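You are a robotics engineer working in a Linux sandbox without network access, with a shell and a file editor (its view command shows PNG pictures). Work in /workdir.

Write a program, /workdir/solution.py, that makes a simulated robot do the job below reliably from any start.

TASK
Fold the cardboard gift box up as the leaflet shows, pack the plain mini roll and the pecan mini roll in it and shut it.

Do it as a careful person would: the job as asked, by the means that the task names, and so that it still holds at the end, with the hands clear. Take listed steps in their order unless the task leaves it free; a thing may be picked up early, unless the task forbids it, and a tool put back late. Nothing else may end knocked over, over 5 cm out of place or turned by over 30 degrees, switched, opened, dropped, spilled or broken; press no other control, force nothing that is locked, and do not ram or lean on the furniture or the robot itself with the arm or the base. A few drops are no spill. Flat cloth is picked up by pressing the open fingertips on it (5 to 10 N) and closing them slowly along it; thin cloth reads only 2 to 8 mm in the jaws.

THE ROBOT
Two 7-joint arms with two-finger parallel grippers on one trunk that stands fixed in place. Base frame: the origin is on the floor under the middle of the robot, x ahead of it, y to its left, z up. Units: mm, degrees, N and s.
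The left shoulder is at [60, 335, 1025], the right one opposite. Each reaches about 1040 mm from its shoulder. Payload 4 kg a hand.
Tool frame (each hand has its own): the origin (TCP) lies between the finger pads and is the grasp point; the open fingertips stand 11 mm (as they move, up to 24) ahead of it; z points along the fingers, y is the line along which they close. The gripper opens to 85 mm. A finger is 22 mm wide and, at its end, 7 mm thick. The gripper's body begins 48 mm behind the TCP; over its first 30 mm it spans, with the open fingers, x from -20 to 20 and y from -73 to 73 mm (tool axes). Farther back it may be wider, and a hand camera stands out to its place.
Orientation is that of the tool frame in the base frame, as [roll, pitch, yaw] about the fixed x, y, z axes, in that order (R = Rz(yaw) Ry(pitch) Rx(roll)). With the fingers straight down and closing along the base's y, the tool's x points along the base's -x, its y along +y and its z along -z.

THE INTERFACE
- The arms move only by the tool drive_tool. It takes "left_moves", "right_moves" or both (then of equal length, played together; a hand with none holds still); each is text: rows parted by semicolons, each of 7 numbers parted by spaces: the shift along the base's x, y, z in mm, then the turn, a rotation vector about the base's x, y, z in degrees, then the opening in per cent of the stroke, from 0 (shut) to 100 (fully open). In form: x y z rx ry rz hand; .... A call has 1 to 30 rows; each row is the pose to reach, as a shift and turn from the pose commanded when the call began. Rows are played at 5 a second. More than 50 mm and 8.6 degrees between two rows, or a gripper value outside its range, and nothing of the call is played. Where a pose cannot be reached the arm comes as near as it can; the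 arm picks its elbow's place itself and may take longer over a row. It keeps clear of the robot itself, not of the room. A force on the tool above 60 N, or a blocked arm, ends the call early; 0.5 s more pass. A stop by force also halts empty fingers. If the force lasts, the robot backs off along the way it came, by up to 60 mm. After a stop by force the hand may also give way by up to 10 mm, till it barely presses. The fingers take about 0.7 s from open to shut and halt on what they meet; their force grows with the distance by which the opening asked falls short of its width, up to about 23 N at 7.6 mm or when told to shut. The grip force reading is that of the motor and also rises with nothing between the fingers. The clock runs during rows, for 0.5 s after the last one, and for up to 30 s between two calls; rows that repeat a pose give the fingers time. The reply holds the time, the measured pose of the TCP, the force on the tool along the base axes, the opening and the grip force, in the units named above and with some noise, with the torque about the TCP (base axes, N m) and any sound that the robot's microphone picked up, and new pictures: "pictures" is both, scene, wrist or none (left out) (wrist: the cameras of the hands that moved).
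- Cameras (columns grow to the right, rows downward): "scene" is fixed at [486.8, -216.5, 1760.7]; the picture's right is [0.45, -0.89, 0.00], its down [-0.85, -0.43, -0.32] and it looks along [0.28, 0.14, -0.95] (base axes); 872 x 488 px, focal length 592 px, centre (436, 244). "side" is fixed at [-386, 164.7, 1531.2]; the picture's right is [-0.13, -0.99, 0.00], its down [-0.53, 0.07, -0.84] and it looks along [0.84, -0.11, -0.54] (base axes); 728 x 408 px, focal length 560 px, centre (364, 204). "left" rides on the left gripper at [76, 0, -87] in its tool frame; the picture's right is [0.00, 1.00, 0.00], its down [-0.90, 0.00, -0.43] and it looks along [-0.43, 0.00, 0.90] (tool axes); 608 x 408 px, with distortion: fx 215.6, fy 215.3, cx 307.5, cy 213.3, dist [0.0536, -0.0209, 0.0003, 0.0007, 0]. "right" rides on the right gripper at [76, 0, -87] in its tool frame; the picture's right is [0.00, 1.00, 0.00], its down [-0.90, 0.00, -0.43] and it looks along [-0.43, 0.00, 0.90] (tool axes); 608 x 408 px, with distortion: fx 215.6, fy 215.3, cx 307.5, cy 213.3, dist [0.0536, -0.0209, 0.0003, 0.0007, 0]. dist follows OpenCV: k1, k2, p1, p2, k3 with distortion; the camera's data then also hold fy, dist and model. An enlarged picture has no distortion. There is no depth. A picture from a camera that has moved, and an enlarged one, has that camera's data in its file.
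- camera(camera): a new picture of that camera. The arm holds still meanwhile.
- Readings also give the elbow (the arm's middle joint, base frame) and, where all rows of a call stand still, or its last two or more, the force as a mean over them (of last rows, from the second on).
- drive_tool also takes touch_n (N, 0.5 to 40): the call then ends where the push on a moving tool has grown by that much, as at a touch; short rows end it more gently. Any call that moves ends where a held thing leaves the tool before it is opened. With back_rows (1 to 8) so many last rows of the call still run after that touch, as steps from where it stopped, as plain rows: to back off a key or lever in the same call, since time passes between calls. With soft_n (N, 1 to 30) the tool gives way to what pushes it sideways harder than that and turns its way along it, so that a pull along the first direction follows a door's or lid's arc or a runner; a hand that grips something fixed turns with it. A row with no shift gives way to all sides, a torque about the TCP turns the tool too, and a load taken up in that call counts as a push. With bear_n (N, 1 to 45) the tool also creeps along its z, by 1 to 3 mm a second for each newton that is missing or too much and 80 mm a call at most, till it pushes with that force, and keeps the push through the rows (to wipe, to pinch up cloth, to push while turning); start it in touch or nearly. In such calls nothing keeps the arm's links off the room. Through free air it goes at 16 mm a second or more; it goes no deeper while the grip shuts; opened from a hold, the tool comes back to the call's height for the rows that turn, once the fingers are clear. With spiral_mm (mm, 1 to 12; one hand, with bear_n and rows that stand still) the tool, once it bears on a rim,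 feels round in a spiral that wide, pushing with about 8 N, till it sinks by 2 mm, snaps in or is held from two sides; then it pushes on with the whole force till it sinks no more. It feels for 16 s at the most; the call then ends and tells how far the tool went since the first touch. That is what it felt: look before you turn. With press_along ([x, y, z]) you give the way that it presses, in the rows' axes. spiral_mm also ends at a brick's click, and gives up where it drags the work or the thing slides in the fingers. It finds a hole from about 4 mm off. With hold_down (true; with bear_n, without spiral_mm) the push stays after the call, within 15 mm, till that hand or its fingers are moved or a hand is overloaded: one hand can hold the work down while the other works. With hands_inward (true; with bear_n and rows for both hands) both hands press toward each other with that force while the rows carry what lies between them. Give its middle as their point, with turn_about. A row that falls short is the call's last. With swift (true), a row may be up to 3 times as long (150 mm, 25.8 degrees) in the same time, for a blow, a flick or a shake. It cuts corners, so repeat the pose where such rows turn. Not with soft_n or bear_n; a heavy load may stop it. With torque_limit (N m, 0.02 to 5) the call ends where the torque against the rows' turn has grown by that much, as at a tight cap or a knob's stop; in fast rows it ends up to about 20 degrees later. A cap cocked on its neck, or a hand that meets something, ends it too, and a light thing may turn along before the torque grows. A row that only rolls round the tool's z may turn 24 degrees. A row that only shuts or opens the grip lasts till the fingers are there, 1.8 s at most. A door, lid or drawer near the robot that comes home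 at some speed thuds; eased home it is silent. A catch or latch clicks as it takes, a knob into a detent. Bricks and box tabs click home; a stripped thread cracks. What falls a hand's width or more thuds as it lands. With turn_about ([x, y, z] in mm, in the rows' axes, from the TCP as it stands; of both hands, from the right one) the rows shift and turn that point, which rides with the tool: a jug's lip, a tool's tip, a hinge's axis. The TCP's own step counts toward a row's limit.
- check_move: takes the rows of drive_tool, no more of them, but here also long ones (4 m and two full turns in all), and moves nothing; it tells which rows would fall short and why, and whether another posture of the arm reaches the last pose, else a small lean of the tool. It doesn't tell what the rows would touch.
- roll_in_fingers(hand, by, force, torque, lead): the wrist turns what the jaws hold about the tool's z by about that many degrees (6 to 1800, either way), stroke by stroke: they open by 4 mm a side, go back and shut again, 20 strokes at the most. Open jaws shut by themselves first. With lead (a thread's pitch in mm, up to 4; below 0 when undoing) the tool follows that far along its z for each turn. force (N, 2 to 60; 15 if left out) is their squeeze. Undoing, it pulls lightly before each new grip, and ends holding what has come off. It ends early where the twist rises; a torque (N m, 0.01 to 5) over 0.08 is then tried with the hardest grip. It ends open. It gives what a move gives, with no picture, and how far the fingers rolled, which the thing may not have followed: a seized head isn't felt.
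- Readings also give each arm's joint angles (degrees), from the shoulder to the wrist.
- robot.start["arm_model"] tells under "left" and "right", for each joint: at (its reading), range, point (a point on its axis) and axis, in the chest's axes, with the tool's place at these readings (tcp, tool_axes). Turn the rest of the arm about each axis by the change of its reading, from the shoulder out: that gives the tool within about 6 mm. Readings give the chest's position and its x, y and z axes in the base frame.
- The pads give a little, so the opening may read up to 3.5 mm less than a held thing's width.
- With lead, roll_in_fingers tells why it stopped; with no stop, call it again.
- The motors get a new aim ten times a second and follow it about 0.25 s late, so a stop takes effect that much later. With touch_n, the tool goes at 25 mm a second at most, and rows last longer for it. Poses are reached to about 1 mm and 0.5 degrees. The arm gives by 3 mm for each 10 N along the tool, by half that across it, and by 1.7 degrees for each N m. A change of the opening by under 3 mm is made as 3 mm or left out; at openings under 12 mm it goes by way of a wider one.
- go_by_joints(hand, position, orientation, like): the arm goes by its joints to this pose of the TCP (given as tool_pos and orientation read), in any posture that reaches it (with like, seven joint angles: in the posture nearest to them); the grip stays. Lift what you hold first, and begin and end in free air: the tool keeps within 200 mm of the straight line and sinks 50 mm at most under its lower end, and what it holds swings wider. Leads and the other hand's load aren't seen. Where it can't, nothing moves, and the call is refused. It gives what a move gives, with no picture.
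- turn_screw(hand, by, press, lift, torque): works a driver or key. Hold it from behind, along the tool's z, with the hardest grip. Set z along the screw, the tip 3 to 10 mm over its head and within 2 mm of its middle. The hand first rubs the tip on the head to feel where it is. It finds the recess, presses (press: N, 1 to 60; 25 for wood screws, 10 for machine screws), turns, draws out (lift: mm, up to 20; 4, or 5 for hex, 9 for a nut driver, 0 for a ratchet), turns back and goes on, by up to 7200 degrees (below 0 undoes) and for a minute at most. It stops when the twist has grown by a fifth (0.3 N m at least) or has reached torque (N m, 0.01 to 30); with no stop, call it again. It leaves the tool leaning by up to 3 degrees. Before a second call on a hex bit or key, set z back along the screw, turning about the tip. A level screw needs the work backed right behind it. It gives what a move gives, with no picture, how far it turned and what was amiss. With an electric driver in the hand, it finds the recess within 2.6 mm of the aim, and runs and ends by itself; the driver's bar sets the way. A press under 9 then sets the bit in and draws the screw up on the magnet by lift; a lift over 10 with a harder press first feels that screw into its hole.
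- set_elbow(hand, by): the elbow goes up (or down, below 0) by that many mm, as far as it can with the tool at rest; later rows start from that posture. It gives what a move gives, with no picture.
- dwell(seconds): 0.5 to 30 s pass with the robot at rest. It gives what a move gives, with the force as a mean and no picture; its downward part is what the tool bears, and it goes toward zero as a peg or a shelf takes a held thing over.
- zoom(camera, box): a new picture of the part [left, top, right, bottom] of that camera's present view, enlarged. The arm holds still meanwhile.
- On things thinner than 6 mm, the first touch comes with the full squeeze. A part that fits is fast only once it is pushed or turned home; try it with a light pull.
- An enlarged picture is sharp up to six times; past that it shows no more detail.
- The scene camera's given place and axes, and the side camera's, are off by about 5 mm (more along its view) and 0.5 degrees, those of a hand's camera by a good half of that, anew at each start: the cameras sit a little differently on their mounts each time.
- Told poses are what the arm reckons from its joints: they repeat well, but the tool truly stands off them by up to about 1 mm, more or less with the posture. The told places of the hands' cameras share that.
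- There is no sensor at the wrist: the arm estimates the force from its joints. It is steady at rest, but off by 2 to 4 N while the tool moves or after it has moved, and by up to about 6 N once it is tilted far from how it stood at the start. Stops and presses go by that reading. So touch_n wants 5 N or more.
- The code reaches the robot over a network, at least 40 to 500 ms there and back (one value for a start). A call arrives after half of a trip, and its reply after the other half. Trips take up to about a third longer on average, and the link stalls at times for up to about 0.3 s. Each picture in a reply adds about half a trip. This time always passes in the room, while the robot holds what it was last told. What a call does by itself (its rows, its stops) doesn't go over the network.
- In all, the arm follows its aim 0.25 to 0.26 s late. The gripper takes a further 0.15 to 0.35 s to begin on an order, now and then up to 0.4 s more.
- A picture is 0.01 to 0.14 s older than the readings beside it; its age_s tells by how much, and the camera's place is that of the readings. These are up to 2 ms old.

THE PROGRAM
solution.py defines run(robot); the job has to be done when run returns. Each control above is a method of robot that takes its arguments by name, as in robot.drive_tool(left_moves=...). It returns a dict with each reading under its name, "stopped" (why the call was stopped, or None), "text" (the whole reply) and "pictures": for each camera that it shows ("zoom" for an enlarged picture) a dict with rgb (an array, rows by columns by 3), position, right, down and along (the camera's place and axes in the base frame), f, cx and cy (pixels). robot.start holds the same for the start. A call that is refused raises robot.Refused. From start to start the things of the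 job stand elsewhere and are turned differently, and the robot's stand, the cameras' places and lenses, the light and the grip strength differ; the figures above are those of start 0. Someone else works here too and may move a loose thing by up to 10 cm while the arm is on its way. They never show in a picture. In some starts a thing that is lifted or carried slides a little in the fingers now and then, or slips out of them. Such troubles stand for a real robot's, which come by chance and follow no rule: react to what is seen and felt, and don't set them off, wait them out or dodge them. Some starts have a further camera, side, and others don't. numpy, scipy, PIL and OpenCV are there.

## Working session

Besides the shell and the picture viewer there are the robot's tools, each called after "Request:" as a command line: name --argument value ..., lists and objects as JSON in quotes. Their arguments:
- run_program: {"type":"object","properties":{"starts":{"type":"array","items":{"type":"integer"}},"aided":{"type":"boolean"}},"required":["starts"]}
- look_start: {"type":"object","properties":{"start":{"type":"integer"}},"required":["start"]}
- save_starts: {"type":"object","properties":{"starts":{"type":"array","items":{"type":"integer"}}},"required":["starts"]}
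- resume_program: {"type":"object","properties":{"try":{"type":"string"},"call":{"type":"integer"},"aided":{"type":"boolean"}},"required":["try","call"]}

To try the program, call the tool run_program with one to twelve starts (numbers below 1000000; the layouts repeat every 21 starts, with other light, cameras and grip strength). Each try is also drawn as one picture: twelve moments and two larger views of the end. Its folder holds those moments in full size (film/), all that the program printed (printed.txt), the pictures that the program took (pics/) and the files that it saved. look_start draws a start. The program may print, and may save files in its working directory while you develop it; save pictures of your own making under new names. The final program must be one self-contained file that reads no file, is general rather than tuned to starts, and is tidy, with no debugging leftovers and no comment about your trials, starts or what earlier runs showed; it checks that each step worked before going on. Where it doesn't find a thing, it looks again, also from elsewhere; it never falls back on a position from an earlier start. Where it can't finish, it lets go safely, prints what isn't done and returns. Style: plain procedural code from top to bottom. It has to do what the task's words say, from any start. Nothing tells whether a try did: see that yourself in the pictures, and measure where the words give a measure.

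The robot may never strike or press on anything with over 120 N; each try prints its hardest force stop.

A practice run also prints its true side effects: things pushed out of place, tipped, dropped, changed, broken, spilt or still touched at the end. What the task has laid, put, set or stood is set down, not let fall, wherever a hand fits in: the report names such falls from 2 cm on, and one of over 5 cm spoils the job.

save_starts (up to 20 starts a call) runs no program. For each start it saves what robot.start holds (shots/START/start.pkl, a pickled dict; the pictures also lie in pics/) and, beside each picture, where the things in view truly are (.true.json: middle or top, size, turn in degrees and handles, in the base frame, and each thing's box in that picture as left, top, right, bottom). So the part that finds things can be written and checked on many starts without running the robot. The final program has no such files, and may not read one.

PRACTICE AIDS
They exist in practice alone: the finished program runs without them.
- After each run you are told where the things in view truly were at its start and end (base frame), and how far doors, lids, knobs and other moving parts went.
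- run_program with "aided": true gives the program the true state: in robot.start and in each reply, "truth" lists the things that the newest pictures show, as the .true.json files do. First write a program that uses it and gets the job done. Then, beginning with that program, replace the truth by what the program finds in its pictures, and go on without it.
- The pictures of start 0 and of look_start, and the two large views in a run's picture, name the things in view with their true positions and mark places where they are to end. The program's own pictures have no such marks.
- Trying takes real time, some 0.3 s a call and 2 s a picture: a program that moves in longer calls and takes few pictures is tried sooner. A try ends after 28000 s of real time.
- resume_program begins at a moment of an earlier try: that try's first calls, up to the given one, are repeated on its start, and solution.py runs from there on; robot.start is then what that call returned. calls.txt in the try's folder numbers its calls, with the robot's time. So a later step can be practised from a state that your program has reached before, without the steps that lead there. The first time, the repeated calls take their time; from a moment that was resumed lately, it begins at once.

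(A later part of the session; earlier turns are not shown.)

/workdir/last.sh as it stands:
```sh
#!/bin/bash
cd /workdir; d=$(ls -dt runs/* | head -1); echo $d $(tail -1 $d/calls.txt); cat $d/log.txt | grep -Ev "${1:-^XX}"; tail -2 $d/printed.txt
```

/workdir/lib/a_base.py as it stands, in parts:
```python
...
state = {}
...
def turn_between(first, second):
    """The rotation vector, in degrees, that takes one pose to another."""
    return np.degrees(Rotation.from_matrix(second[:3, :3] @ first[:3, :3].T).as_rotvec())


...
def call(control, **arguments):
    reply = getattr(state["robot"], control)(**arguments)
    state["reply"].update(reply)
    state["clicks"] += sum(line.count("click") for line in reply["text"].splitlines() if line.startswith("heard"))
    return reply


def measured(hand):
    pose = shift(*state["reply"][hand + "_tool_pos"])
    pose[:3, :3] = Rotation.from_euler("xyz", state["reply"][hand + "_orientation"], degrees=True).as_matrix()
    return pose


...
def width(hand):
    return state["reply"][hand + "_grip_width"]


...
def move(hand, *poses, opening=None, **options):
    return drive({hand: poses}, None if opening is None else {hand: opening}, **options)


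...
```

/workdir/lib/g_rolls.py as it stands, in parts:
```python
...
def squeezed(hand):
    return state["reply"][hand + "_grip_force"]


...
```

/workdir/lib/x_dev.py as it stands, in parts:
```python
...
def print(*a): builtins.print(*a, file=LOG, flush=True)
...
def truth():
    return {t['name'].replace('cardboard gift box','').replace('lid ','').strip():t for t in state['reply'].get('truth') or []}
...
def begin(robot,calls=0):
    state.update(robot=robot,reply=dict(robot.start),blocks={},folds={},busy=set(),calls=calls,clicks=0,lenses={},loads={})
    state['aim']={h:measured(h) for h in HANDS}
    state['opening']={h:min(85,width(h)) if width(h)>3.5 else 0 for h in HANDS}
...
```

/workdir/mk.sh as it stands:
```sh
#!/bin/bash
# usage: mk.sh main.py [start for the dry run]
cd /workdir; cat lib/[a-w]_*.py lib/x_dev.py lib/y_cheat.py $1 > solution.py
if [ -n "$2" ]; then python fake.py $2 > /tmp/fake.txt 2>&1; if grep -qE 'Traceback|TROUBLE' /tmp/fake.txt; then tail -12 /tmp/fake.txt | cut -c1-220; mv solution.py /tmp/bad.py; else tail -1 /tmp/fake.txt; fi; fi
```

```bash
cd /workdir; cat lib/f_ops.py lib/g_rolls.py
```

```text
# ---------------------------------------------------------------- folding
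# Folded card springs back by about two fifths, so each panel is bent past its place and kept there a while.

def jaws(outer, inner, z):
    """Fingers down, with the faces of their pads at two places along the box and their tips at a height."""
    return aim((0, (outer + inner) / 2, z + tip(inner - outer)), -Z, Y), inner - outer


def placed(pose, strokes):
    return [[(pose @ part, opening) for part, opening in stroke] for stroke in strokes]


def raise_side(side):
    """Lift a side off the table by its edge with one pad, and bend it over."""
    name, s, length, peak = side + " side", SIDES[side], 49.3, 156

    def pad_at(reach, height, opening=70):
        pose = shift(s * (84 + reach), 0, height) @ turn(Y, 3.5 * s) @ aim((0, 0, 0), -Z, s * X)
        return pose @ shift(0, -opening / 2, -tip(opening)), opening

    def pad_on(angle, opening=70, back=0):
        cos, sin = np.cos(np.radians(angle)), np.sin(np.radians(angle))
        radius = length if angle < 90 else length - 11
        below = np.interp(angle, [30, 60, 80], [4, 8, 11]) if angle < 90 else 0
        return pad_at(radius * cos + 1.5 * sin - 1 + back, 1.5 + radius * sin - 1.5 * cos - below, opening)

    start = state["folds"].get(name, 0)
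    hand, (down, up, upright, over, away) = prepare([[
        [pad_at(length + 5, 6), pad_at(length + 5, -1.5), pad_at(length, -1.5)] if start < 35
        else [pad_on(min(start, 80), back=12)],
        [pad_on(angle) for angle in np.linspace(np.clip(start, 47, 75), 75, 4)],
        [pad_on(angle) for angle in (87, 95, 102)],
        [pad_on(104, opening) for opening in np.linspace(65, 15, 11)]
        + [pad_on(angle, 15) for angle in np.linspace(110, peak, 6)],
        [pad_on(angle, 15) for angle in np.linspace(peak, 100, 4)] + [pad_at(1, length + 8, 15)]]],
        holds([(-45 * s, 0, CARD), (-25 * s, 45, CARD), (-25 * s, -45, CARD)]), 28, [(145 * s, 15), (145 * s, -15)])
    box, anchor = state["box"], measured(OTHER[hand])[:2, 3]
    play(hand, down[:1])
    if start < 35:
        work(hand, *[pose for pose, _ in down[1:]], step=4)
        inward = -s * box[:3, 0]
        rises = [0, 0, 0, 0, 0, 2, *np.arange(4, 0.65 * length, 3)]
        move(hand, *[shift(z=rise) @ state["aim"][hand] for rise in rises], bear_n=15, press_along=inward.tolist())
        say('bear', hand)
        state["aim"][hand] = shift(*(4 * inward)) @ state["aim"][hand]
    for stroke in (up, upright, over):
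        state["box"] = shift(*(measured(OTHER[hand])[:2, 3] - anchor)) @ box
        play(hand, stroke)
        if stroke is not over:
            state["aim"][hand] = measured(hand)
    call("dwell", seconds=5)
    play(hand, away)
    state["folds"][name] = 89


def fold_ear(side, end):
    """Pinch an ear and turn it in."""
    s, e = SIDES[side], 1 if end == "back" else -1
    crease = np.array([84 * s, 58.2 * e, 0])

    def on_ear(angle, opening=0, outward=0):
        return turn(Z * s * e, angle, crease) @ pinch_at(crease + (outward * s, 36 * e, 33), X), opening

    hand, (close, over, back) = prepare([[
        [on_ear(0, *step) for step in np.linspace((56, 14), (12, 1), 7)] + [on_ear(0, 12)],
        [on_ear(angle) for angle in np.linspace(0, 150, 20)],
        [on_ear(angle) for angle in np.linspace(150, 88, 9)] + [on_ear(88, 24)] * 3]],
        holds([(0, -130 * e, CARD), (-30 * s, -20 * e, CARD)]), 20, [(0, -130 * e)])
    play(hand, close)
    pinch(hand, "the ear")
    play(hand, over)
    call("dwell", seconds=4)
    play(hand, back)
    state["folds"]["%s %s ear" % (side, end)] = 88


# The two long strips: the way they lie, and how far their last crease and their edge are from the base.
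STRIPS = {"front wall": (np.eye(4), 55.6, 101.9), "back wall": (HALF_TURN, 162.1, 204.3)}
STRIP_FOOT = np.array([0, -61.6, CARD / 2])


def start_strip(wall):
    """Take the tray by its other end and tip it, so that the table bends a strip up far enough to get under it."""
    side, _, length = STRIPS[wall]
    places = (-48, 48) if wall == "front wall" else (0, -35, 35)
    ways = [placed(side, [[(pinch_at((x, 58, 22), Y), 34)],
                          [(turn(X, angle, STRIP_FOOT * [1, 1, 0]) @ pinch_at((x, 58, 22), Y), 0)
                           for angle in np.linspace(0, 50, 10)]]) for x in places]
    ground = [tuple(carry(side, (x, -55 - length, 0))[:2]) for x in (-40, 40)]
    hand, (down, tipping) = prepare(ways, ground=ground)
    play(hand, down)
    pinch(hand, "the tray")
    play(hand, tipping)
    call("dwell", seconds=4)
    play(hand, tipping[::-1] + down * 3)
    state["folds"][wall] = 20


def stand_up(wall, depth):
    """Strokes that push a strip upright with one pad and pinch it, so far below its edge."""
    side, _, length = STRIPS[wall]

    def behind_edge(angle, back=0, opening=42):
        y, z = -60.6 - back - length * np.cos(np.radians(angle)), length * np.sin(np.radians(angle))
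        pose, opening = jaws(y, y + opening, z - np.interp(angle, (20, 40, 70, 89), (15, 22, 22, 15)))
        return turn(X, np.interp(angle, (20, 70), (30, 0)), np.array([0, y, z])) @ pose, opening

    start = state["folds"][wall]
    return placed(side, [
        [behind_edge(start, 28, 64)] + [behind_edge(angle, 0, opening) for angle, opening in np.linspace((start, 60), (89, 42), 12)],
        [jaws(-63.1, -63.1 + gap, length - below) for gap, below in np.linspace((38, 16), (15, 24), 4)]
        + [jaws(-63.1, -48.1, length - below) for below in np.linspace(24, depth, 4)]
        + [(jaws(-61.6, -61.6, length - depth)[0], 15)]])


def crease_end(wall, low, tilt):
    """Stand a strip up, pinch its last panel and bend that in by swinging the strip out under it."""
    side, radius, length = STRIPS[wall]
    hinge = STRIP_FOOT + radius * Z

    def pinched(angle, lean, opening=0):
        way = carry(turn(X, 90 - angle, STRIP_FOOT), hinge) - hinge
        return shift(*way) @ turn(X, -lean, hinge) @ jaws(-61.6, -61.6, length - 28)[0], opening

    way = stand_up(wall, 28) + placed(side, [
        [pinched(*step) for step in np.linspace((90, 0), (low, tilt), 14)],
        [pinched(*step) for step in np.linspace((low, tilt), (44, tilt - 20), 5)] + [pinched(44, tilt - 20, 48)] * 3])
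    points = [(0, 48, CARD), (0, 55, CARD)] if wall == "front wall" else [(x, -22, CARD) for x in (0, -40, 40)]
    hand, (up, close, over, back) = prepare([placed(shift(x), way) for x in (-25, 25)], holds(points), 28)
    play(hand, up, close)
    pinch(hand, "the " + wall)
    play(hand, over)
    call("dwell", seconds=4)
    play(hand, back)
    nudge(hand, -34 * state["aim"][hand][:3, 2])
    state["folds"].update({wall: 44, "inner wall" if wall == "front wall" else "flap": tilt + 24})


def lock_front():
    """Roll the inner wall over the ears between the jaws, and press on the wall's top till its tabs click home."""
    def on_face(front, top, inner, radius, outer=None):
        folds = {"front wall": front, "wall top": top, "inner wall": inner}
        point = carry(panel_pose("inner wall", folds), (0, -117.2 - radius, 0))
        face = point[1] + 1 - 3.5 * (1 + np.clip((180 - front - top - inner) / 20, -1, 1))
        return jaws(face - 48 if outer is None else outer, face, point[2])

    start = state["folds"]["front wall"]
    way = [[on_face(start - 14, 0, 44, 33)] + [on_face(front, 3, 50, 33) for front in np.linspace(start, 90, 6)],
           [on_face(90, *step) for step in np.linspace((5, 60, 33), (11, 95, 36), 5)],
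           [on_face(90, *step) for step in np.linspace((12, 103, 37, -72), (13, 135, 42, -63), 7)],
           [jaws(-63, -63 + gap, z) for gap, z in np.linspace((24, 17), (14, 13), 4)] + [(jaws(-57, -57, 12)[0], 0)] * 4,
           [(jaws(-58, -58, z)[0], 0) for z in (10, 8, 6, 4, 6, 8, 10)]]
    locked = {"front wall": 90, "wall top": 86, "inner wall": 94}
    hand, way, (top,) = prepare([placed(shift(x), way) for x in (40, -40)], holds([(0, 48, CARD), (0, 55, CARD)]), 30,
                                then=[(holds([(x, -58, 55) for x in (-55, 55)], locked), -1)])
    play(hand, *way)
    state["folds"].update(locked)
    withdraw(OTHER[hand])
    grip(hand, 13)
    press_on(OTHER[hand], top, 30)
    say('press', OTHER[hand], hand)
    for _ in range(5):
        nudge(OTHER[hand], -4 * Z, step=1)
        grip(hand, 0)
        say('shut', OTHER[hand], hand)
        grip(hand, 13)
        say('loose', OTHER[hand], hand)
        if state["clicks"] >= 2 or force(OTHER[hand])[2] > 40:
            break
    grip(hand, 30)


def fold_wing(side):
    """One hand stands the lid up and clamps it while the other pushes a wing in."""
    s = SIDES[side]

    def pushing(angle, lean, clear=0):
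        cos, sin = np.cos(np.radians(angle)), np.sin(np.radians(angle))
        normal, pose = np.array([s * sin, cos, 0]), turn(Y, s * lean) @ aim((0, 0, 0), -Z, Y)
        clear += CARD / 2 + abs(normal @ pose[:3, :2]) @ (PAD / 2, 7)
        radius = np.interp(angle, (0, 90, 170), (38, 31, 28))
        point = np.array([79.5 * s, 61.7, 120]) + radius * np.array([s * cos, -sin, 0]) + clear * normal
        return shift(*point) @ pose @ shift(z=-tip(0))

    pushes = [[pose @ roll for pose in [pushing(0, lean, 14)] + [pushing(angle, lean) for angle in np.linspace(0, 168, 14)]]
              for lean in (30, 45) for roll in (np.eye(4), HALF_TURN)]
    way = stand_up("back wall", 60)
    clamp = way[-1][-1][0]
    way.append([(turn(X, -angle, STRIP_FOOT * [1, -1, 1]) @ clamp, 0) for angle in np.linspace(0, 34, 6)])
    hand, (up, close, back), push = prepare([way], holds([(x, -22, CARD) for x in (0, 40 * s)]), 24, then=[(pushes, 1)])
    play(hand, up, close)
    pinch(hand, "the lid")
    nudge(hand, -2 * Z)
    state["folds"]["back wall"] = 90
    withdraw(OTHER[hand])
    travel(OTHER[hand], state["box"] @ hover(push[0]), 0)
    state["busy"].add(OTHER[hand])
    work(OTHER[hand], *push[:7]); say('mid', OTHER[hand], hand)
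    work(OTHER[hand], *push[7:])
    call("dwell", seconds=5); say('peak', OTHER[hand], hand)
    work(OTHER[hand], *push[:6:-1])
    state["folds"][side + " wing"] = 92
    withdraw(OTHER[hand])
    play(hand, back + [(back[-1][0], 44)] * 3)
    nudge(hand, -72 * state["aim"][hand][:3, 2])
    state["folds"]["back wall"] = 44


def shut_lid():
    """With the jaws astride the lid's edge, push the lid over, tuck its flap in and press it home."""
    def on_card(panel, radius, back, slope, flap=0):
        pose = panel_pose(panel, {"back wall": back, "lid": 180 - back - slope, "flap": flap})
        return carry(pose, (0, PANELS[panel][1][1] + radius, 0))

    def behind(back, slope, lean, opening, off=0):
        angle = np.radians(min(slope, 90 + lean))
        point = on_card("lid", 113, back, slope) + (0, off + 15 * np.cos(angle), -15 * np.sin(angle))
        return turn(X, -lean, point) @ jaws(point[1] - opening, point[1], point[2])[0], opening

    def on_flap(back, slope, flap, opening):
        _, y, z = on_card("flap", 26, back, slope, flap)
        return jaws(y, y + opening, z)

    def on_lid(back, slope, front, lean=0):
        hinge = on_card("lid", 0, back, slope)
        point = np.array([0, front + 64, hinge[2] + (hinge[1] - front - 64) * np.tan(np.radians(slope))])
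        return turn(X, -lean, point) @ jaws(front, *point[1:])[0], 64

    start, bent = state["folds"]["back wall"], state["folds"].get("lid", 0)
    way = [[behind(start, 180 - start - bent, 20, 66, 24)]
           + [behind(*step, 20, 62) for step in np.linspace((start, 180 - start - bent), (86, 84), 9)],
           [behind(*step, 62) for step in np.linspace((88, 78, 20), (90, 48, 24), 6)] + [behind(90, 48, 24, 38)] * 3,
           [behind(90, *step, 38) for step in np.linspace((47, 18), (42, 0), 4)],
           [on_flap(*step) for step in np.linspace((88, 39, 62, 42), (85, 34, 72, 64), 6)],
           [on_flap(*step, 64) for step in np.linspace((83, 32, 76), (83, 23, 109), 9)],
           [on_lid(*step) for step in np.linspace((83, 21, -41.5), (85, 15, -45), 3)],
           [on_lid(*step) for step in np.linspace((85, 12, -50, 0), (90, -2.3, -60, 7), 6)]]
    corners = [[shift(x * s, -63, 52) @ turn(X, 22) @ turn(Y, s * aside) @ aim((-7 * s, -3, tip(0)), -Z, X) @ roll]
               for s in (-1, 1) for x in (40, 50) for aside in (30, 42) for roll in (np.eye(4), HALF_TURN)]
    hand, way = prepare([placed(shift(x), way) for x in (30, -30)], corners, 24)
    unloaded = force(hand)
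    for stroke in way:
        for first in range(0, len(stroke), 3):
            play(hand, stroke[first:first + 3]); say('   holder', OTHER[hand])
            if np.linalg.norm(force(hand) - unloaded) > 26:
                raise Trouble("the lid sticks")
    state["folds"].update({"back wall": 90, "lid": 90, "flap": 90})
    call("dwell", seconds=4); say('held', hand)
    nudge(hand, 15 * Z); say('up', hand)
    call('dwell', seconds=5); say('later', hand)


# ---------------------------------------------------------------- the rolls
# A roll's frame lies at its middle, with x along it.

ROLL_CORE = np.array([(x, 0, 0) for x in (-42, 0, 42)], float)


def note_roll(name, roll):
    """Remember where a roll lies, so that the hands and the carton keep off it."""
    state["blocks"][name] = (roll, -ROLL / 2, ROLL / 2)
    corners = carry(roll, ROLL / 2 * [(-1, -1, 0), (-1, 1, 0), (1, 1, 0), (1, -1, 0)])
    state["free"] = np.minimum(state["free"], distance_to(painted(cells(corners))))


def roll_grasps(crosses, alongs):
    """Grasps that lean across a roll and along it, each with its cost, its way in, and the openings before and in it."""
    grasps = []
    for cross, along, spin in itertools.product(crosses, alongs, (0, 180)):
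        cos, sin = np.cos(np.radians(cross)), abs(np.sin(np.radians(cross)))
        opening = np.interp(abs(cross), (10, 30, 55), (58, 50, 44))
        short = max(-9, ((opening / 2 + 7) * sin - 17) / cos)
        pose = (turn(X, cross) @ shift(-along / 8, 0, short + PAD / 2 * abs(np.sin(np.radians(along))))
                @ turn(Y, along) @ aim((0, 0, tip(36)), -Z, Y) @ turn(Z, spin))
        grasps.append({"cost": abs(cross) / 8 + abs(along) / 30, "pose": pose, "way": turn(X, cross)[:3, 2],
                       "open": opening, "shut": 2 * np.sqrt(400 - max(short, 0) ** 2) - 5.5})
    return grasps


def best_grasp(name, roll, grasps):
    """The cost, the hand and the grasp with which a roll is best picked up."""
    blocks = [block for block in obstacles() if block is not state["blocks"].get(name)]
    runs = np.array([[shift(*(grasp["way"] * far)) @ grasp["pose"] for far in (0, 50)] for grasp in grasps])
    costs = [strain(hand, roll @ runs, 50, blocks, reach=731) + [grasp["cost"] for grasp in grasps] for hand in HANDS]
    side, k = np.unravel_index(np.argmin(costs), np.shape(costs))
    return costs[side][k] - grasps[k]["cost"], HANDS[side], grasps[k]


def squeezed(hand):
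    return state["reply"][hand + "_grip_force"]


def pick_up(name, roll, hand, grasp):
    """Take a roll lightly enough not to dent it, and raise it a little."""
    before = shift(*(grasp["way"] * 50)) @ grasp["pose"]
    travel(hand, shift(z=25) @ roll @ before, grasp["open"])
    state["busy"].add(hand)
    roll = check_roll(name, roll, hand)
    move(hand, roll @ before)
    move(hand, roll @ grasp["pose"], step=12)
    for opening in grasp["shut"] - np.array([0, 3.2, 6.4]):
        grip(hand, opening)
        print('   grip %.1f'%opening, width(hand), squeezed(hand), force(hand))
        if squeezed(hand) > 2.7:
            break
    nudge(hand, 10 * Z, step=4)
    if squeezed(hand) < 1.5:
        grip(hand, grasp["open"])
        raise Trouble("the fingers did not get the %s roll" % name)
    del state["blocks"][name]
    state["loads"][hand] = carry(np.linalg.inv(grasp["pose"]), ROLL_CORE)


def set_down(name, hand, pose, opening, way):
    """Lower a roll to where the hand is to leave it, and draw the fingers off."""
    if squeezed(hand) < 1.2:
        raise Trouble("the %s roll slipped out" % name)
    move(hand, shift(z=8) @ pose, step=20)
    move(hand, pose, step=4)
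    print('   down', width(hand), squeezed(hand), force(hand))
    grip(hand, opening)
    del state["loads"][hand]
    nudge(hand, 55 * way, step=15)


def bring_nearer(name, roll):
    """Move a roll that is too far off to be taken from above to a nearer place on the table."""
    cost, hand, grasp = best_grasp(name, roll, roll_grasps([0] + [s * a for a in range(10, 60, 5) for s in (-1, 1)],
                                                           range(-45, 46, 15)))
    if cost >= IMPOSSIBLE:
        raise Trouble("the %s roll is out of reach" % name)
    places = np.mgrid[-300:301:30, -300:301:30, -40:41:20].reshape(3, -1).T
    goals = shift(z=19) @ flat_pose(*(places + (*roll[:2, 3], yaw_of(roll))).T)
    room = np.minimum(look_up("free", carry(goals, ROLL_CORE)), look_up("inside", carry(goals, ROLL_CORE))).min(-1)
    costs = np.linalg.norm(places / (200, 200, 60), axis=1) + shortfall((room - 30) / 40)
    blocks = [block for block in obstacles() if block is not state["blocks"].get(name)]
    best = (IMPOSSIBLE, None)
    for k in np.argsort(costs):
        if costs[k] > best[0] - 0.3:
            break
        way = np.array(between(roll, goals[k], 25)) @ shift(z=10)
        cost = costs[k] + strain(hand, np.r_[way[len(way) // 2:], [goals[k]]] @ grasp["pose"], 50, blocks, reach=731)
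        cost += shortfall((min(block_gap(carry(way, ROLL_CORE), block, 21) for block in blocks) - 10) / 20)
        if cost < best[0]:
            later, _, again = best_grasp(name, goals[k], roll_grasps([0], (-15, 0, 15)))
            best = min(best, (cost + later + again["cost"], goals[k]), key=lambda entry: entry[0])
    if best[1] is None:
        raise Trouble("there is no nearer place for the %s roll" % name)
    print('NEARER', hand, roll[:2,3], yaw_of(roll), '->', best[0], best[1][:2,3], yaw_of(best[1]), grasp)
    pick_up(name, roll, hand, grasp)
    pose = best[1] @ grasp["pose"]
    move(hand, shift(z=max(10, (state["aim"][hand] - pose)[2, 3])) @ pose, step=14, swing=4)
    set_down(name, hand, pose, grasp["open"], best[1][:3, :3] @ grasp["way"])
    note_roll(name, best[1])


def pack_roll(name, place):
    """Lay a roll in the carton, so far behind its middle."""
    for _ in range(3):
        roll = find_roll(name)
        cost, hand, grasp = best_grasp(name, roll, roll_grasps((0, -10, 10), range(-30, 31, 15)))
        if cost < 4:
            break
        bring_nearer(name, roll)
        let_go()
    else:
        raise Trouble("the %s roll does not come within reach" % name)
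    print('DIRECT', hand, cost, grasp)
    ways = [[[(shift(0, y, z) @ turn(Z, spin) @ grasp["pose"], 42)
              for y, z in ((-25, 95), (place, 95), (place, CARD + 20))]] for spin in (0, 180)]
    (before, over, down), = [[pose for pose, _ in stroke] for stroke in arrange(ways, hands=[hand])["way"]]
    pick_up(name, roll, hand, grasp)
    nudge(hand, 58 * Z, step=15)
    travel(hand, state["box"] @ before)
    if not glance(hand):
        raise Trouble("the carton is not where it was")
    work(hand, over, step=20)
    set_down(name, hand, state["box"] @ down, 42, Z)
```

```bash
cd /workdir; cat src/e37.py; cat src/e35.py; cat src/e32.py; cat src/e29.py; cat fake.py
```

```text
def run(robot):
    begin(robot); h='left'; g=measured(h); ax=flat_pose(0,0,-60)[:3,0]
    def watch(tag,r,t):
        out=[(round(r['time']-t,1),width(h),squeezed(h))]
        for i in range(2):
            r=call('dwell',seconds=.5); out.append((round(r['time']-t,1),width(h),squeezed(h)))
        print('  ',tag,out)
    # wedge on with the jaws already set
    move(h,shift(z=22)@g,opening=50); grip(h,37); t=state['reply']['time']; f=force(h)
    watch('wedge',move(h,g,step=2),t); print(force(h)-f)
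    t=state['reply']['time']; watch('lift',move(h,shift(z=15)@g,step=4),t); call('camera',camera=h); print(truth()['plain mini roll']['centre']); move(h,g,step=4)
    for seq in ((34,37.2),(34,34,37.2),(33,36.2),(33,33,36.2)):
        grip(h,46); move(h,shift(z=7*len(seq))@g); t=state['reply']['time']
        watch(seq,move(h,*[shift(z=7*k)@g for k in range(len(seq))][::-1],opening=list(seq)),t)
def run(robot):
    begin(robot); cheat(); room(11)
    shot('scene'); T=truth(); h='right'
    def rl(n):
        call('camera',camera=h); t=truth().get(n+' mini roll'); return t
    for n,tests in (('plain',((30,15,0),(40,15,0),(50,15,0),(25,40,22))),('pecan',((0,45,0),(45,30,0),(55,0,0),(0,50,-25)))):
        t=T[n+' mini roll']
        for cross,along,diag in tests:
            R=shift(z=t['centre'][2]-740)@flat_pose(*t['centre'][:2],t['yaw'])
            def G(o,sc,sa,r):
                c=np.radians(cross); short=max(-13,((o/2+7)*np.sin(c)-18.5)/np.cos(c))
                return R@turn(Z,diag)@turn(X,cross*sc)@shift(0,0,short+11*np.sin(np.radians(along)))@turn(Y,along*sa)@aim((0,0,tip(o)),-Z,Y)@turn(Z,r)
            k=min(itertools.product((-1,1),(-1,1),(0,180)),key=lambda k:strain(h,[G(44,*k)],60)); 
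            o=78 if diag else 50
            way=(R@turn(Z,diag)@turn(X,cross*k[0]))[:3,2]
            try: travel(h,shift(*(60*way))@shift(z=20)@G(o,*k),o)
            except Trouble as e: print(e); continue
            move(h,shift(*(40*way))@G(o,*k),G(o,*k),step=10); out=[]; f0=force(h)
            for w in np.arange(o-0.0,30,-3.2)[1:]+(0.4 if diag else 0.4):
                move(h,*[G(w,*k)]*3,opening=w); out.append((round(width(h),1),squeezed(h),round(float(force(h)[2]-f0[2]))))
                if squeezed(h)>2.2 and w<41: break
            t=rl(n) or t; a=carry(np.linalg.inv(measured(h)),t['centre']),t['tilt'],t['yaw']
            g=state['aim'][h]
            move(h,shift(z=20)@g,step=4); call('dwell',seconds=2); t=rl(n) or t
            print(n,cross,along,diag,out[-4:],a,'UP',squeezed(h),carry(np.linalg.inv(measured(h)),t['centre']),t['centre'][2],t['tilt'],t['yaw'])
            move(h,shift(z=1)@g,step=4); move(h,*[shift(z=1)@G(46,*k)]*3,opening=46); nudge(h,50*way,step=10); t=rl(n) or t
            print('     after',t['centre'],t['tilt'],t['yaw'])
def run(robot):
    begin(robot); cheat(); state['record']=True
    map_room([as_view(p,c) for c,p in robot.start['pictures'].items()]); cheat()
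    for n in ('plain','pecan'): note_roll(n,troll(n))
    park('left'); park('right')
    for n,v in (('plain',33),('pecan',-14)):
        try: pack_roll(n,v); let_go(); look('scene'); print(carry(np.linalg.inv(state['box']),troll(n)[:3,3]))
        except Trouble as e: print('TROUBLE',e); return
TRAY={'left side':89,'right side':90,'left front ear':90,'right front ear':90,'left back ear':86,'right back ear':86,'front wall':90,'wall top':86,'inner wall':94}
def run(robot):
    begin(robot,365); state['folds']={**TRAY,'back wall':38,'left wing':93,'right wing':93,'flap':58}; room(9); state['box']=flat_pose(423,-53,-60)
    steps(13)
import sys,pickle,runpy,time,numpy as np,os
from scipy.spatial.transform import Rotation as Rot
class Fake:
    class Refused(Exception): pass
    def __init__(s,n):
        s.start=pickle.load(open(f'/workdir/shots/{n}/start.pkl','rb')); s.r={k:v for k,v in s.start.items() if k!='pictures'}; s.n=0; s.t=0
        s.r['text']=''; s.r['stopped']=None
        import glob,json
        T={t['name']:t for f in glob.glob(f'/workdir/shots/{n}/pics/*.true.json') for t in (lambda d:d if isinstance(d,list) else d.get('things',d))(json.load(open(f)))}
        s.rolls={k:T[k+' mini roll'] for k in('plain','pecan')}
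        for h in ('left','right'): s.r[h+'_elbow']=[0,0,3000]
    def drive_tool(s,**kw):
        s.n+=1
        for h in ('left','right'):
            if h+'_moves' in kw:
                R=np.array([[float(x) for x in r.split()] for r in kw[h+'_moves'].split(';')]); assert len(R)<=30
                A=np.vstack([np.zeros(7),R]); assert np.linalg.norm(np.diff(A[:,:3],axis=0),axis=1).max()<50
                Q=Rot.from_rotvec(A[:,3:6],degrees=True); assert np.degrees((Q[1:]*Q[:-1].inv()).magnitude()).max()<8.6
                assert 0<=R[:,6].min() and R[:,6].max()<=100
                s.r[h+'_tool_pos']=list(s.r[h+'_tool_pos']+R[-1,:3]); s.r[h+'_orientation']=list((Q[-1]*Rot.from_euler('xyz',s.r[h+'_orientation'],degrees=True)).as_euler('xyz',degrees=True))
                s.r[h+'_grip_width']=max(3,R[-1,6]*.85); k=len(R); s.r[h+'_grip_force']=3
        s.t+=k*.2+.8; s.r['time']=s.t
        return dict(s.r)
    def dwell(s,seconds): s.t+=seconds; return dict(s.r)
    def camera(s,camera): return {**s.r,'pictures':{camera:s.start['pictures'][camera]}}
    def set_elbow(s,**kw): return dict(s.r)
LAY={0:(560.8,26.2,11.6),1:(534,-49,59.2),2:(637,271,52.1),3:(614,179,-163.4),4:(583,-18,-170.3),5:(642,236,158.4),6:(546,-10,-107.1),7:(532,-80,37.2),8:(606,230,-175.5),9:(453,-201,-27.8),10:(529,321,42.2),11:(402,-216,151.4),12:(559,88,93),13:(612,59,28.8),14:(439,-251,37.6),15:(645,218,-157),16:(577.8,218.5,-132.1),17:(582,95,68.8),18:(488,153,57.6),19:(697,270,47.4),20:(571,162,12.1)}
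if __name__=='__main__':
    os.chdir('/tmp')
    for n in map(int,sys.argv[1:]):
        G={}; exec(compile(open('/workdir/solution.py').read(),'solution.py','exec'),G)
        def cheat():
            if 'box' not in G['state']: G['state']['box']=G['flat_pose'](*LAY[n])
        G['cheat']=cheat; G['N']=n; G['say']=lambda *a:None; G['print']=print
        r=Fake(n); t=time.time()
        def troll(name):
            t=r.rolls[name]; b=G['state']['blocks'].get(name)
            return b[0] if b else G['shift'](z=27)@G['flat_pose'](*t['centre'][:2],t['yaw'])
        G['troll']=troll; G['as_view']=G['_as_view']
        try: G['run'](r)
        except G['Trouble'] as e: print('TROUBLE',e)
        print('start',n,'calls',r.n,'sim',round(r.t),'cpu %.1f'%(time.time()-t))
```

```bash
cd /workdir; ls runs | tail -20; cat runs/080*/log.txt; cat runs/080*/printed.txt | tail; ls runs/080*; cat src/e36.py
```

```text
067_start0
067_start16
067_start17
067_start6
068_start17
069_start17
070_start11
071_start11
071_start32
072_start17
072_start38
072_start59
073_start17
074_start17
075_start17
076_start17
077_start17
078_start17
079_start17
080_start17
   wedge [(3.0, 37.5, 3.2), (4.2, 37.5, 2.4), (5.4, 37.5, 2.3)]
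[ 1.8 -0.2  5.3]
   lift [(1.6, 37.3, 1.2), (2.8, 37.3, 1.5), (4.0, 37.3, 1.4)]
[845.0, -70.0, 778.0]
   (34, 37.2) [(1.8, 37.3, 6.8), (3.0, 37.5, 1.1), (4.2, 37.5, 1.0)]
   (34, 34, 37.2) [(2.1, 38.9, 0.5), (3.3, 36.7, 1.6), (4.5, 36.7, 2.8)]
   (33, 36.2) [(1.7, 45.9, 0.0), (2.9, 38.3, 0.0), (4.2, 36.7, 0.6)]
   (33, 33, 36.2) [(1.8, 36.5, 0.8), (3.1, 36.5, 1.0), (4.3, 36.5, 0.8)]
calls.txt
film
film.png
log.txt
pics
printed.txt
solution.py
def run(robot):
    begin(robot); cheat(); room(17)
    for n in ('plain','pecan'): note_roll(n,troll(n))
    park('left'); park('right')
    for n,gs in (('plain',roll_grasps((0,-10,10),range(-30,31,15))),('pecan',roll_grasps(range(-30,31,5),range(-45,46,15)))):
        R=troll(n); cost,h,g=best_grasp(n,R,gs); print(h,g['cost'],g['pose'][:3,2])
        travel(h,shift(z=70)@R@g['pose'],58); move(h,R@g['pose'],step=12); out=[]
        for w in (43,39.8,36.6,33.4,30.2):
            grip(h,w); out.append((round(width(h),1),squeezed(h)))
        print(n,out); grip(h,58); nudge(h,70*Z); park(h)
```

```bash
cd /workdir; cat > src/e38.py <<'EOF'
def run(robot):
    begin(robot); h='left'; g=measured(h)
    def roll():
        call('camera',camera=h); t=truth().get('plain mini roll'); print('     ',t)
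    roll()
    for kw in (dict(by=-6,force=3,lead=-1),dict(by=-6,force=3)):
        t=state['reply']['time']
        try: r=call('roll_in_fingers',hand=h,**kw)
        except robot.Refused as e: print('refused',e); continue
        print(kw,r['time']-t,width(h),squeezed(h),(measured(h)-g)[:3,3],turn_between(g,measured(h))); print([l for l in r['text'].split('\n') if not re.match('left_|right_|chest',l)])
        roll(); state['aim'][h]=measured(h); move(h,g,opening=46)
EOF
./mk.sh src/e38.py
```

```text
(no output)
```

Request:
resume_program --try "072_start17" --call 13 --aided true

```text
start 17: the program ran to its end; ended at 45 s after 7 calls; force stops 0; side effects: gx plain broken; picture: runs/081_start17/film.png
truly, at the start (base frame, mm): cardboard gift box middle [582.0, 95.0, 741.0], turned 69.0 degrees; plain mini roll middle [844.0, -72.0, 767.0], turned -60.0 degrees; cardboard gift box inside top [580.0, 95.0, 743.0], turned 69.0 degrees; pecan mini roll middle [923.0, -211.0, 767.0], turned -60.0 degrees; cardboard gift box right back ear middle [541.0, 227.0, 741.0], turned to 0.0 degrees (shut 90.0, open 0.0); cardboard gift box back wall middle [501.0, 126.0, 741.0], turned to -0.0 degrees (shut 90.0, open 0.0); cardboard gift box right lid wing middle [458.0, 247.0, 741.0], turned to 0.0 degrees (shut 90.0, open 0.0); cardboard gift box lid middle [426.0, 155.0, 741.0], turned to -0.0 degrees (shut 90.0, open 0.0); cardboard gift box right side middle [621.0, 196.0, 741.0], turned to 0.0 degrees (shut 90.0, open 0.0); cardboard gift box left side middle [542.0, -7.0, 741.0], turned to 0.0 degrees (shut 90.0, open 0.0); cardboard gift box left front ear middle [624.0, -38.0, 741.0], turned to -0.0 degrees (shut 90.0, open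 0.0); cardboard gift box lid flap middle [354.0, 183.0, 741.0], turned to 0.0 degrees (shut 90.0, open 0.0); cardboard gift box left back ear middle [462.0, 25.0, 741.0], turned to 0.0 degrees (shut 90.0, open 0.0); cardboard gift box left lid wing middle [388.0, 65.0, 741.0], turned to 0.0 degrees (shut 90.0, open 0.0); cardboard gift box right front ear middle [702.0, 164.0, 741.0], turned to -0.0 degrees (shut 90.0, open 0.0); cardboard gift box front wall middle [662.0, 63.0, 741.0], turned to -0.0 degrees (shut 90.0, open 0.0)
truly, at the end (base frame, mm): cardboard gift box middle [582.0, 95.0, 741.0], turned 69.0 degrees; plain mini roll middle [843.0, -73.0, 766.0], turned -55.0 degrees; cardboard gift box inside top [580.0, 95.0, 743.0], turned 69.0 degrees; pecan mini roll middle [923.0, -211.0, 767.0], turned -60.0 degrees; narrow serving board middle [883.0, -142.0, 744.0], turned -150.0 degrees; cardboard gift box inner wall middle [714.0, 43.0, 741.0], turned to -0.0 degrees (shut 90.0, open 0.0); cardboard gift box wall top middle [688.0, 53.0, 741.0], turned to -0.0 degrees (shut 90.0, open 0.0); cardboard gift box left front ear middle [624.0, -38.0, 741.0], turned to -0.0 degrees (shut 90.0, open 0.0); cardboard gift box front wall middle [662.0, 63.0, 741.0], turned to -0.0 degrees (shut 90.0, open 0.0); cardboard gift box right front ear middle [702.0, 164.0, 741.0], turned to -0.0 degrees (shut 90.0, open 0.0); cardboard gift box left side middle [542.0, -7.0, 741.0], turned to 0.0 degrees (shut 90.0, open 0.0); cardboard gift box right side middle [621.0, 196.0, 741.0], turned to 0.0 degrees (shut 90.0, open 0.0); leaflet middle [846.0, 295.0, 873.0], turned -47.0 degrees; cardboard gift box left back ear middle [462.0, 25.0, 741.0], turned to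 0.0 degrees (shut 90.0, open 0.0); cardboard gift box back wall middle [501.0, 126.0, 741.0], turned to -0.0 degrees (shut 90.0, open 0.0); cardboard gift box right back ear middle [541.0, 227.0, 741.0], turned to 0.0 degrees (shut 90.0, open 0.0)
truly, parts that move: cardboard gift box right back ear turns from 90 (shut) to 0 (open) degrees: 0 at the start, 0 to 0 on the way, 0 at the end; cardboard gift box back wall turns from 90 (shut) to 0 (open) degrees: -0 at the start, -0 to -0 on the way, -0 at the end; cardboard gift box right lid wing turns from 90 (shut) to 0 (open) degrees: 0 at the start, 0 to 0 on the way, 0 at the end; cardboard gift box lid turns from 90 (shut) to 0 (open) degrees: -0 at the start, -0 to -0 on the way, -0 at the end; cardboard gift box right side turns from 90 (shut) to 0 (open) degrees: 0 at the start, 0 to 0 on the way, 0 at the end; cardboard gift box left side turns from 90 (shut) to 0 (open) degrees: 0 at the start, 0 to 0 on the way, 0 at the end; cardboard gift box left front ear turns from 90 (shut) to 0 (open) degrees: -0 at the start, -0 to -0 on the way, -0 at the end; cardboard gift box lid flap turns from 90 (shut) to 0 (open) degrees: 0 at the start, 0 to 0 on the way, 0 at the end
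```

```bash
cd /workdir; ./last.sh
```

```text
runs/081_start17 20 44.8 s drive_tool
      {'name': 'plain mini roll', 'centre': [844.0, -72.0, 767.0], 'size': [125.0, 42.0, 38.0], 'yaw': -60.0, 'tilt': 0, 'foot_top_z': [748.0, 786.0]}
{'by': -6, 'force': 3, 'lead': -1} 6.0 24.3 0.6 [-0.1 -0.1  0.6] [-1.9  2.1  5.4]
['time: 35.9', 'fingers rolled: -6.0', 'strokes: 1']
      {'name': 'plain mini roll', 'centre': [842.0, -74.0, 766.0], 'size': [125.0, 42.0, 38.0], 'yaw': -54.0, 'tilt': 8, 'foot_top_z': [744.0, 788.0]}
{'by': -6, 'force': 3} 5.399999999999999 24.3 0.1 [0.1 0.2 0.2] [-2.7  2.1  4.9]
['time: 43.0', 'fingers rolled: -6.0', 'strokes: 1']
      {'name': 'plain mini roll', 'centre': [842.0, -73.0, 766.0], 'size': [125.0, 42.0, 38.0], 'yaw': -55.0, 'tilt': 9, 'foot_top_z': [744.0, 788.0]}
```

```bash
cd /workdir; for d in runs/06[89]* runs/07*; do echo "== $d"; grep -v "roll p\|^   roll" $d/log.txt | cut -c1-420 | head -14; done
```

```text
== runs/068_start17
start w 58.3 g 0.0 [-2.5  3.7 -2.6] [837.6 -66.9 781.6] ([844.0, -72.0, 767.0], -60.0, 0) [ 1.   0.4 16.7]
52 w 52.4 g 0.1 [-2.5  3.8 -3.4] [838.1 -65.9 781.5] ([844.0, -72.0, 767.0], -60.0, 0) [ 0.3 -0.5 16.8]
     taken
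48 w 48.3 g 0.0 [-2.6  3.8 -3.2] [838.1 -65.9 781.5] ([844.0, -72.0, 767.0], -60.0, 0) [ 0.3 -0.5 16.8]
     taken
44 w 44.3 g 0.0 [-2.7  3.7 -3.2] [838.1 -65.9 781.5] ([844.0, -72.0, 767.0], -60.0, 0) [ 0.3 -0.5 16.8]
     taken
40.8 w 41.3 g 0.1 [-2.7  3.7 -3.4] [838.1 -65.9 781.5] ([844.0, -72.0, 767.0], -60.0, 0) [ 0.3 -0.5 16.8]
     taken
37.6 w 38.1 g 1.4 [-2.6  3.9 -3. ] [838.  -65.9 781.7] ([844.0, -71.0, 767.0], -60.0, 1) [ 1.1  0.  16.6]
     taken
    STOP stopped in row 3 (left hand): the held thing left the tool; the commanded pose is now the measured o
34.4 w 34.8 g 0.1 [-1.9  4.5 -3.4] [838.3 -65.6 781. ] ([845.0, -72.0, 767.0], -60.0, 2) [-0.5  0.1 16.8]
     taken
== runs/069_start17
    STOP stopped in row 3 (left hand): the held thing left the tool; the commanded pose is now the measured o
    STOP stopped in row 3 (left hand): the held thing left the tool; the commanded pose is now the measured o
0 -4 [(43.2, 0.0), (40.5, 0.6), (35.6, 3.2), (34.3, 0.7), (32.1, 0.1)] [-1.2  2.8 -1.8] ([844.0, -72.0, 767.0], [125.0, 42.0, 38.0], -60.0, 3)
20 0 [(42.9, 0.1), (39.7, 0.1), (36.7, 0.0), (34.0, 0.0), (31.3, 1.3)] [-1.3  2.6 -2.8] ([844.0, -72.0, 767.0], [125.0, 42.0, 38.0], -60.0, 3)
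-15 0 [(43.2, 0.0), (40.5, 0.0), (37.3, 0.1), (34.3, 0.1), (30.5, 2.4)] [-1.7  1.6 -2. ] ([844.0, -72.0, 767.0], [125.0, 42.0, 38.0], -60.0, 3)
0 0 [(43.2, 0.1), (40.5, 0.1), (37.3, 0.2), (34.3, 0.1), (30.8, 2.0)] [-2.3  3.8 -2.1] ([845.0, -72.0, 767.0], [125.0, 42.0, 38.0], -60.0, 3)
0 -4 [(43.5, 0.0), (40.5, 0.1), (36.7, 0.1), (33.5, 0.5), (31.3, 1.5)] [-1.4  3.1 -1.5] ([844.0, -74.0, 767.0], [125.0, 42.0, 38.0], -60.0, 3)
20 0 [(43.2, 0.0), (40.0, 0.1), (37.3, 0.1), (34.0, 0.0), (30.5, 2.1)] [-0.9  2.6 -1.3] ([844.0, -73.0, 767.0], [125.0, 42.0, 38.0], -60.0, 3)
== runs/070_start11
plain 10 30 0 -3.5 [(40.3, 0.6), (37.2, 1.3), (35.3, 3.4), (32.8, 6.4), (30.5, 7.8), (27.7, 10.3), (25.5, 10.8), (22.4, 12.5), (19.9, 13.9), (17.9, 18.3)] [402.0, -635.0, 759.0] -6.0 69
plain 0 0 0 -12 [(37.5, 1.0), (34.7, 2.0), (32.8, 6.4), (30.0, 7.6), (28.3, 8.6), (25.2, 11.1), (23.2, 11.6), (19.9, 14.0), (17.1, 13.0)] [401.0, -649.0, 758.0] -6.0 159
plain 0 45 0 -7 [(21.3, 1.3), (19.3, 4.1), (18.5, 9.1), (17.6, 13.6)] [401.0, -649.0, 758.0] -6.0 159
plain 0 0 0 -3 [(18.8, 3.7), (17.1, 7.8), (16.5, 12.9)] [401.0, -649.0, 758.0] -6.0 159
pecan 0 0 0 -12 [(37.2, 2.2), (35.3, 4.3), (33.3, 6.5), (30.8, 8.4), (28.0, 9.5), (25.5, 11.8), (23.5, 12.0), (20.7, 12.9), (18.8, 17.9)] [562.0, -635.0, 767.0] -6.0 0
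pecan 10 30 0 -3.5 [(24.9, 0.9), (22.1, 2.2), (19.9, 6.5), (18.8, 11.3), (16.8, 13.6)] [562.0, -634.0, 767.0] -6.0 1
pecan 0 45 25 -7 [(50.1, 0.4), (27.2, 0.4), (24.4, 0.8), (20.7, 0.3), (18.8, 3.6), (17.6, 8.2), (16.8, 11.9)] [563.0, -634.0, 767.0] 19.0 1
pecan 25 0 0 -3 [(21.3, 1.8), (19.3, 4.1), (17.9, 8.1), (17.6, 13.9)] [562.0, -631.0, 767.0] 19.0 1
== runs/071_start11
plain 30 15 0 [(44.0, 0.1, 0), (41.2, 0.3, 0), (38.1, 1.7, 1), (35.6, 3.7, 2)] (array([ 1. , -1. , 19.8]), 2, -6.0) UP 3.1 [ 1.  -1.2 20.2] 785.0 2 -6.0
     after [403.0, -620.0, 767.0] 0 -6.0
plain 40 15 0 [(44.5, 0.1, 1), (41.7, 0.1, 1), (37.5, 2.1, 2), (36.1, 3.8, 2)] (array([-0.9, -0.6, 25.4]), 2, -7.0) UP 3.2 [-1.4  0.1 25.1] 784.0 2 -6.0
     after [402.0, -623.0, 767.0] 0 -7.0
    STOP stopped in row 3 (right hand): the held thing left the tool; the commanded pose is now the measured 
plain 50 15 0 [(44.0, 0.1, 0), (40.9, 0.0, 0), (38.1, 1.3, -1), (35.6, 2.8, -1)] (array([-1.8, -1.2, 28.2]), 1, -8.0) UP 0.1 [-13.1  10.2  43.2] 766.0 2 11.0
    STOP stopped in row 1 (right hand): the held thing left the tool; the commanded pose is now the measured 
     after [409.0, -634.0, 766.0] 2 12.0
    STOP stopped in row 3 (right hand): the held thing left the tool; the commanded pose is now the measured 
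plain 25 40 22 [(49.6, 0.0, 1), (46.8, 0.2, 1), (43.7, 1.8, 2), (40.9, 3.1, 3)] (array([ 0.2, -0. , 23.1]), 4, 17.0) UP 0.2 [11.1 -6.  36.7] 766.0 2 19.0
     after [409.0, -637.0, 766.0] 2 19.0
pecan 0 45 0 [(44.5, 0.1, -1), (41.7, 0.4, -1), (38.4, 0.9, -1), (36.1, 3.1, 0)] (array([-1.4, -0.5, 19. ]), 0, -6.0) UP 3.4 [-1.7 -0.4 19.7] 785.0 1 -6.0
     after [562.0, -636.0, 767.0] 0 -6.0
pecan 45 30 0 [(44.5, 0.3, 0), (40.9, 0.2, -1), (38.1, 0.8, 0), (35.3, 2.3, 0)] (array([ 3.7,  0.7, 27.6]), 2, -7.0) UP 3.1 [ 6.5  1.  29.3] 784.0 12 4.0
== runs/071_start32
plain 30 15 0 [(44.4, 0.0, -1), (41.1, 0.4, -1), (37.7, 1.5, 1), (35.9, 3.1, 3)] (array([ 0.6, -0.6, 19.6]), 2, -6.0) UP 3.0 [ 0.9 -1.  20.4] 785.0 2 -6.0
     after [402.0, -620.0, 767.0] 0 -6.0
plain 40 15 0 [(44.4, 0.0, 2), (40.7, 0.4, 1), (38.5, 1.6, 2), (35.1, 3.9, 3)] (array([ 0.7, -0.6, 23.1]), 3, -7.0) UP 4.1 [ 0.2 -0.3 22.8] 786.0 3 -7.0
     after [401.0, -623.0, 767.0] 0 -7.0
    STOP stopped in row 5 (right hand): the held thing left the tool; the commanded pose is now the measured 
plain 50 15 0 [(44.0, 0.0, -2), (41.1, 0.1, -1), (37.7, 1.4, -1), (35.5, 2.7, 0)] (array([-1.9, -0.8, 28.5]), 1, -7.0) UP 0.4 [-9.6  6.9 42.6] 769.0 14 0.0
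     after [403.0, -633.0, 767.0] 0 -3.0
    STOP stopped in row 1 (right hand): the held thing left the tool; the commanded pose is now the measured 
    STOP stopped in row 3 (right hand): the held thing left the tool; the commanded pose is now the measured 
plain 25 40 22 [(44.8, 1.5, 2), (43.3, 0.2, 2), (40.7, 2.1, 3), (38.1, 4.0, 3)] (array([-0.6, -0.5, 22.9]), 3, 8.0) UP 1.6 [ 5.6  0.6 27.7] 779.0 14 24.0
     after [404.0, -636.0, 767.0] 0 19.0
pecan 0 45 0 [(44.4, 0.0, 0), (40.7, 0.5, -1), (38.5, 1.5, 0), (35.5, 3.9, -1)] (array([-2.7, -0.5, 20.4]), 0, -6.0) UP 4.2 [-1.8  0.  20.3] 784.0 1 -6.0
     after [562.0, -635.0, 767.0] 0 -6.0
    STOP stopped in row 3 (right hand): the held thing left the tool; the commanded pose is now the measured 
== runs/072_start17
left 2.25 [ 0.5  0.2 -0.9]
    STOP stopped in row 3 (left hand): the held thing left the tool; the commanded pose is now the measured o
    STOP stopped in row 3 (left hand): the held thing left the tool; the commanded pose is now the measured o
    STOP stopped in row 3 (left hand): the held thing left the tool; the commanded pose is now the measured o
plain [(43.2, 0.0), (40.5, 0.2), (36.7, 1.6), (34.0, 0.5), (39.7, 0.2)]
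right 3.625 [ 0.3  0.4 -0.9]
pecan [(43.2, 0.0), (40.5, 0.5), (35.6, 3.1), (34.3, 5.2), (31.6, 6.3)]
== runs/072_start38
left 2.25 [ 0.5  0.2 -0.9]
plain [(43.2, 0.0), (40.8, 0.5), (37.2, 1.7), (34.8, 3.8), (33.3, 7.7)]
right 3.625 [ 0.3  0.4 -0.9]
pecan [(43.2, 0.0), (40.5, 0.2), (37.2, 2.0), (34.8, 4.3), (32.7, 6.2)]
== runs/072_start59
left 2.25 [ 0.5  0.2 -0.9]
plain [(43.2, 0.0), (40.4, 0.3), (36.9, 2.7), (34.4, 4.5), (32.0, 8.1)]
right 3.625 [ 0.3  0.4 -0.9]
    STOP stopped in row 3 (right hand): the held thing left the tool; the commanded pose is now the measured 
pecan [(43.2, 0.0), (40.4, 0.1), (36.4, 2.2), (34.4, 0.9), (32.0, 6.1)]
== runs/073_start17
== runs/074_start17
== runs/075_start17
39.8 [(30.8, 40.5, 0.6), (32.0, 40.5, 0.9), (33.3, 40.5, 0.4), (34.5, 40.5, 0.5), (35.7, 40.5, 0.7), (37.0, 40.5, 0.0), (38.2, 40.5, 0.7), (39.4, 40.5, 0.5), (39.4, 40.5, 0.5)] [844.0, -72.0, 767.0] 0 [748.0, 786.0]
    STOP stopped in row 1 (left hand): the held thing left the tool; the commanded pose is now the measured o
36.6 [(41.2, 36.7, 2.2), (42.5, 36.7, 2.1), (43.7, 36.7, 2.2), (44.9, 36.7, 2.4), (46.2, 36.7, 2.0), (47.4, 36.7, 2.2), (48.6, 36.7, 2.2), (49.9, 36.7, 2.0), (49.9, 36.7, 2.0)] [844.0, -72.0, 767.0] 1 [747.0, 786.0]
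    STOP stopped in row 1 (left hand): the held thing left the tool; the commanded pose is now the measured o
33.4 [(52.1, 34.3, 1.1), (53.4, 34.0, 1.0), (54.6, 34.0, 0.7), (55.8, 34.0, 0.6), (57.0, 34.0, 0.5), (58.3, 34.0, 0.8), (59.5, 34.0, 0.8), (60.7, 34.0, 0.9), (60.7, 34.0, 0.9)] [845.0, -72.0, 767.0] 2 [747.0, 786.0]
    STOP stopped in row 1 (left hand): the held thing left the tool; the commanded pose is now the measured o
30.2 [(63.2, 39.7, 0.0), (64.5, 30.5, 1.6), (65.7, 30.5, 2.2), (66.9, 30.5, 1.7), (68.2, 30.5, 1.7), (69.4, 30.5, 2.0), (70.6, 30.5, 2.1), (71.9, 30.5, 1.5), (71.9, 30.5, 1.5)] [845.0, -72.0, 767.0] 3 [747.0, 787.0]
taken
== runs/076_start17
direct
    STOP stopped in row 6 (left hand): the held thing left the tool; the commanded pose is now the measured o
   36.5 (2.3, 37.3, 0.5) 37.3 0.6
direct
   36.5 (2.0, 36.5, 0.8) 36.5 0.6
direct
    STOP stopped in row 6 (left hand): the held thing left the tool; the commanded pose is now the measured o
   35 (2.3, 35.1, 0.1) 35.1 1.0
steps
   43 (2.0, 43.2, 0.1) 43.2 0.1
   39.8 (1.9, 40.5, 0.2) 40.5 0.0
   36.6 (1.9, 37.3, 0.0) 37.3 0.0
steps
   43 (2.3, 43.2, 0.1) 43.2 0.0
== runs/077_start17
   38.3 6 [(2.3, 37.5, 1.4), (3.6, 37.5, 1.3), (4.8, 37.5, 1.5), (6.0, 37.5, 1.7)]
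   37.5 6 [(2.5, 36.7, 2.4), (3.7, 36.7, 1.8), (5.0, 36.7, 2.2), (6.2, 36.7, 1.8)]
    STOP stopped in row 1 (left hand): the held thing left the tool; the commanded pose is now the measured o
   36 1 [(2.4, 36.5, 0.2), (3.6, 36.7, 0.5), (4.8, 36.5, 0.4), (5.8, 36.5, 1.0)]
   32 6 [(3.3, 31.6, 4.2), (4.5, 31.6, 3.9), (5.7, 31.6, 4.7), (7.0, 31.6, 4.9)]
   28 6 [(3.0, 30.0, 8.2), (4.3, 30.0, 8.1), (5.5, 30.0, 8.2), (6.7, 30.0, 7.4)]
== runs/078_start17
    STOP stopped in row 8 (left hand): the held thing left the tool; the commanded pose is now the measured o
   36 8 [(2.3, 36.5, 0.1), (3.5, 36.5, 0.8), (4.7, 36.5, 0.9)]
   35 8 [(2.4, 34.3, 1.6), (3.6, 34.8, 1.3), (4.9, 34.8, 1.2)]
   35 2 [(1.6, 34.3, 2.0), (2.8, 34.3, 1.5), (4.1, 34.3, 1.7)]
    STOP stopped in row 8 (left hand): the held thing left the tool; the commanded pose is now the measured o
   33 8 [(2.0, 33.2, 0.8), (3.2, 33.2, 1.1), (4.5, 33.2, 1.0)]
== runs/079_start17
33.4 31.3 19.2
0.084 ['stopped', 'text', 'taken']
0.099 ['stopped', 'text', 'taken']
0.091 ['stopped', 'text', 'taken']
0.083 ['stopped', 'text', 'taken']
0.098 ['stopped', 'text', 'taken']
0.089 ['stopped', 'text', 'taken']
0.071 ['stopped', 'text', 'taken']
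0.086 ['stopped', 'text', 'taken']
0.078 ['stopped', 'text', 'taken']
37.8 35.6 0.5
dict_keys(['stopped', 'text', 'every row is in reach', 'pictures'])
```

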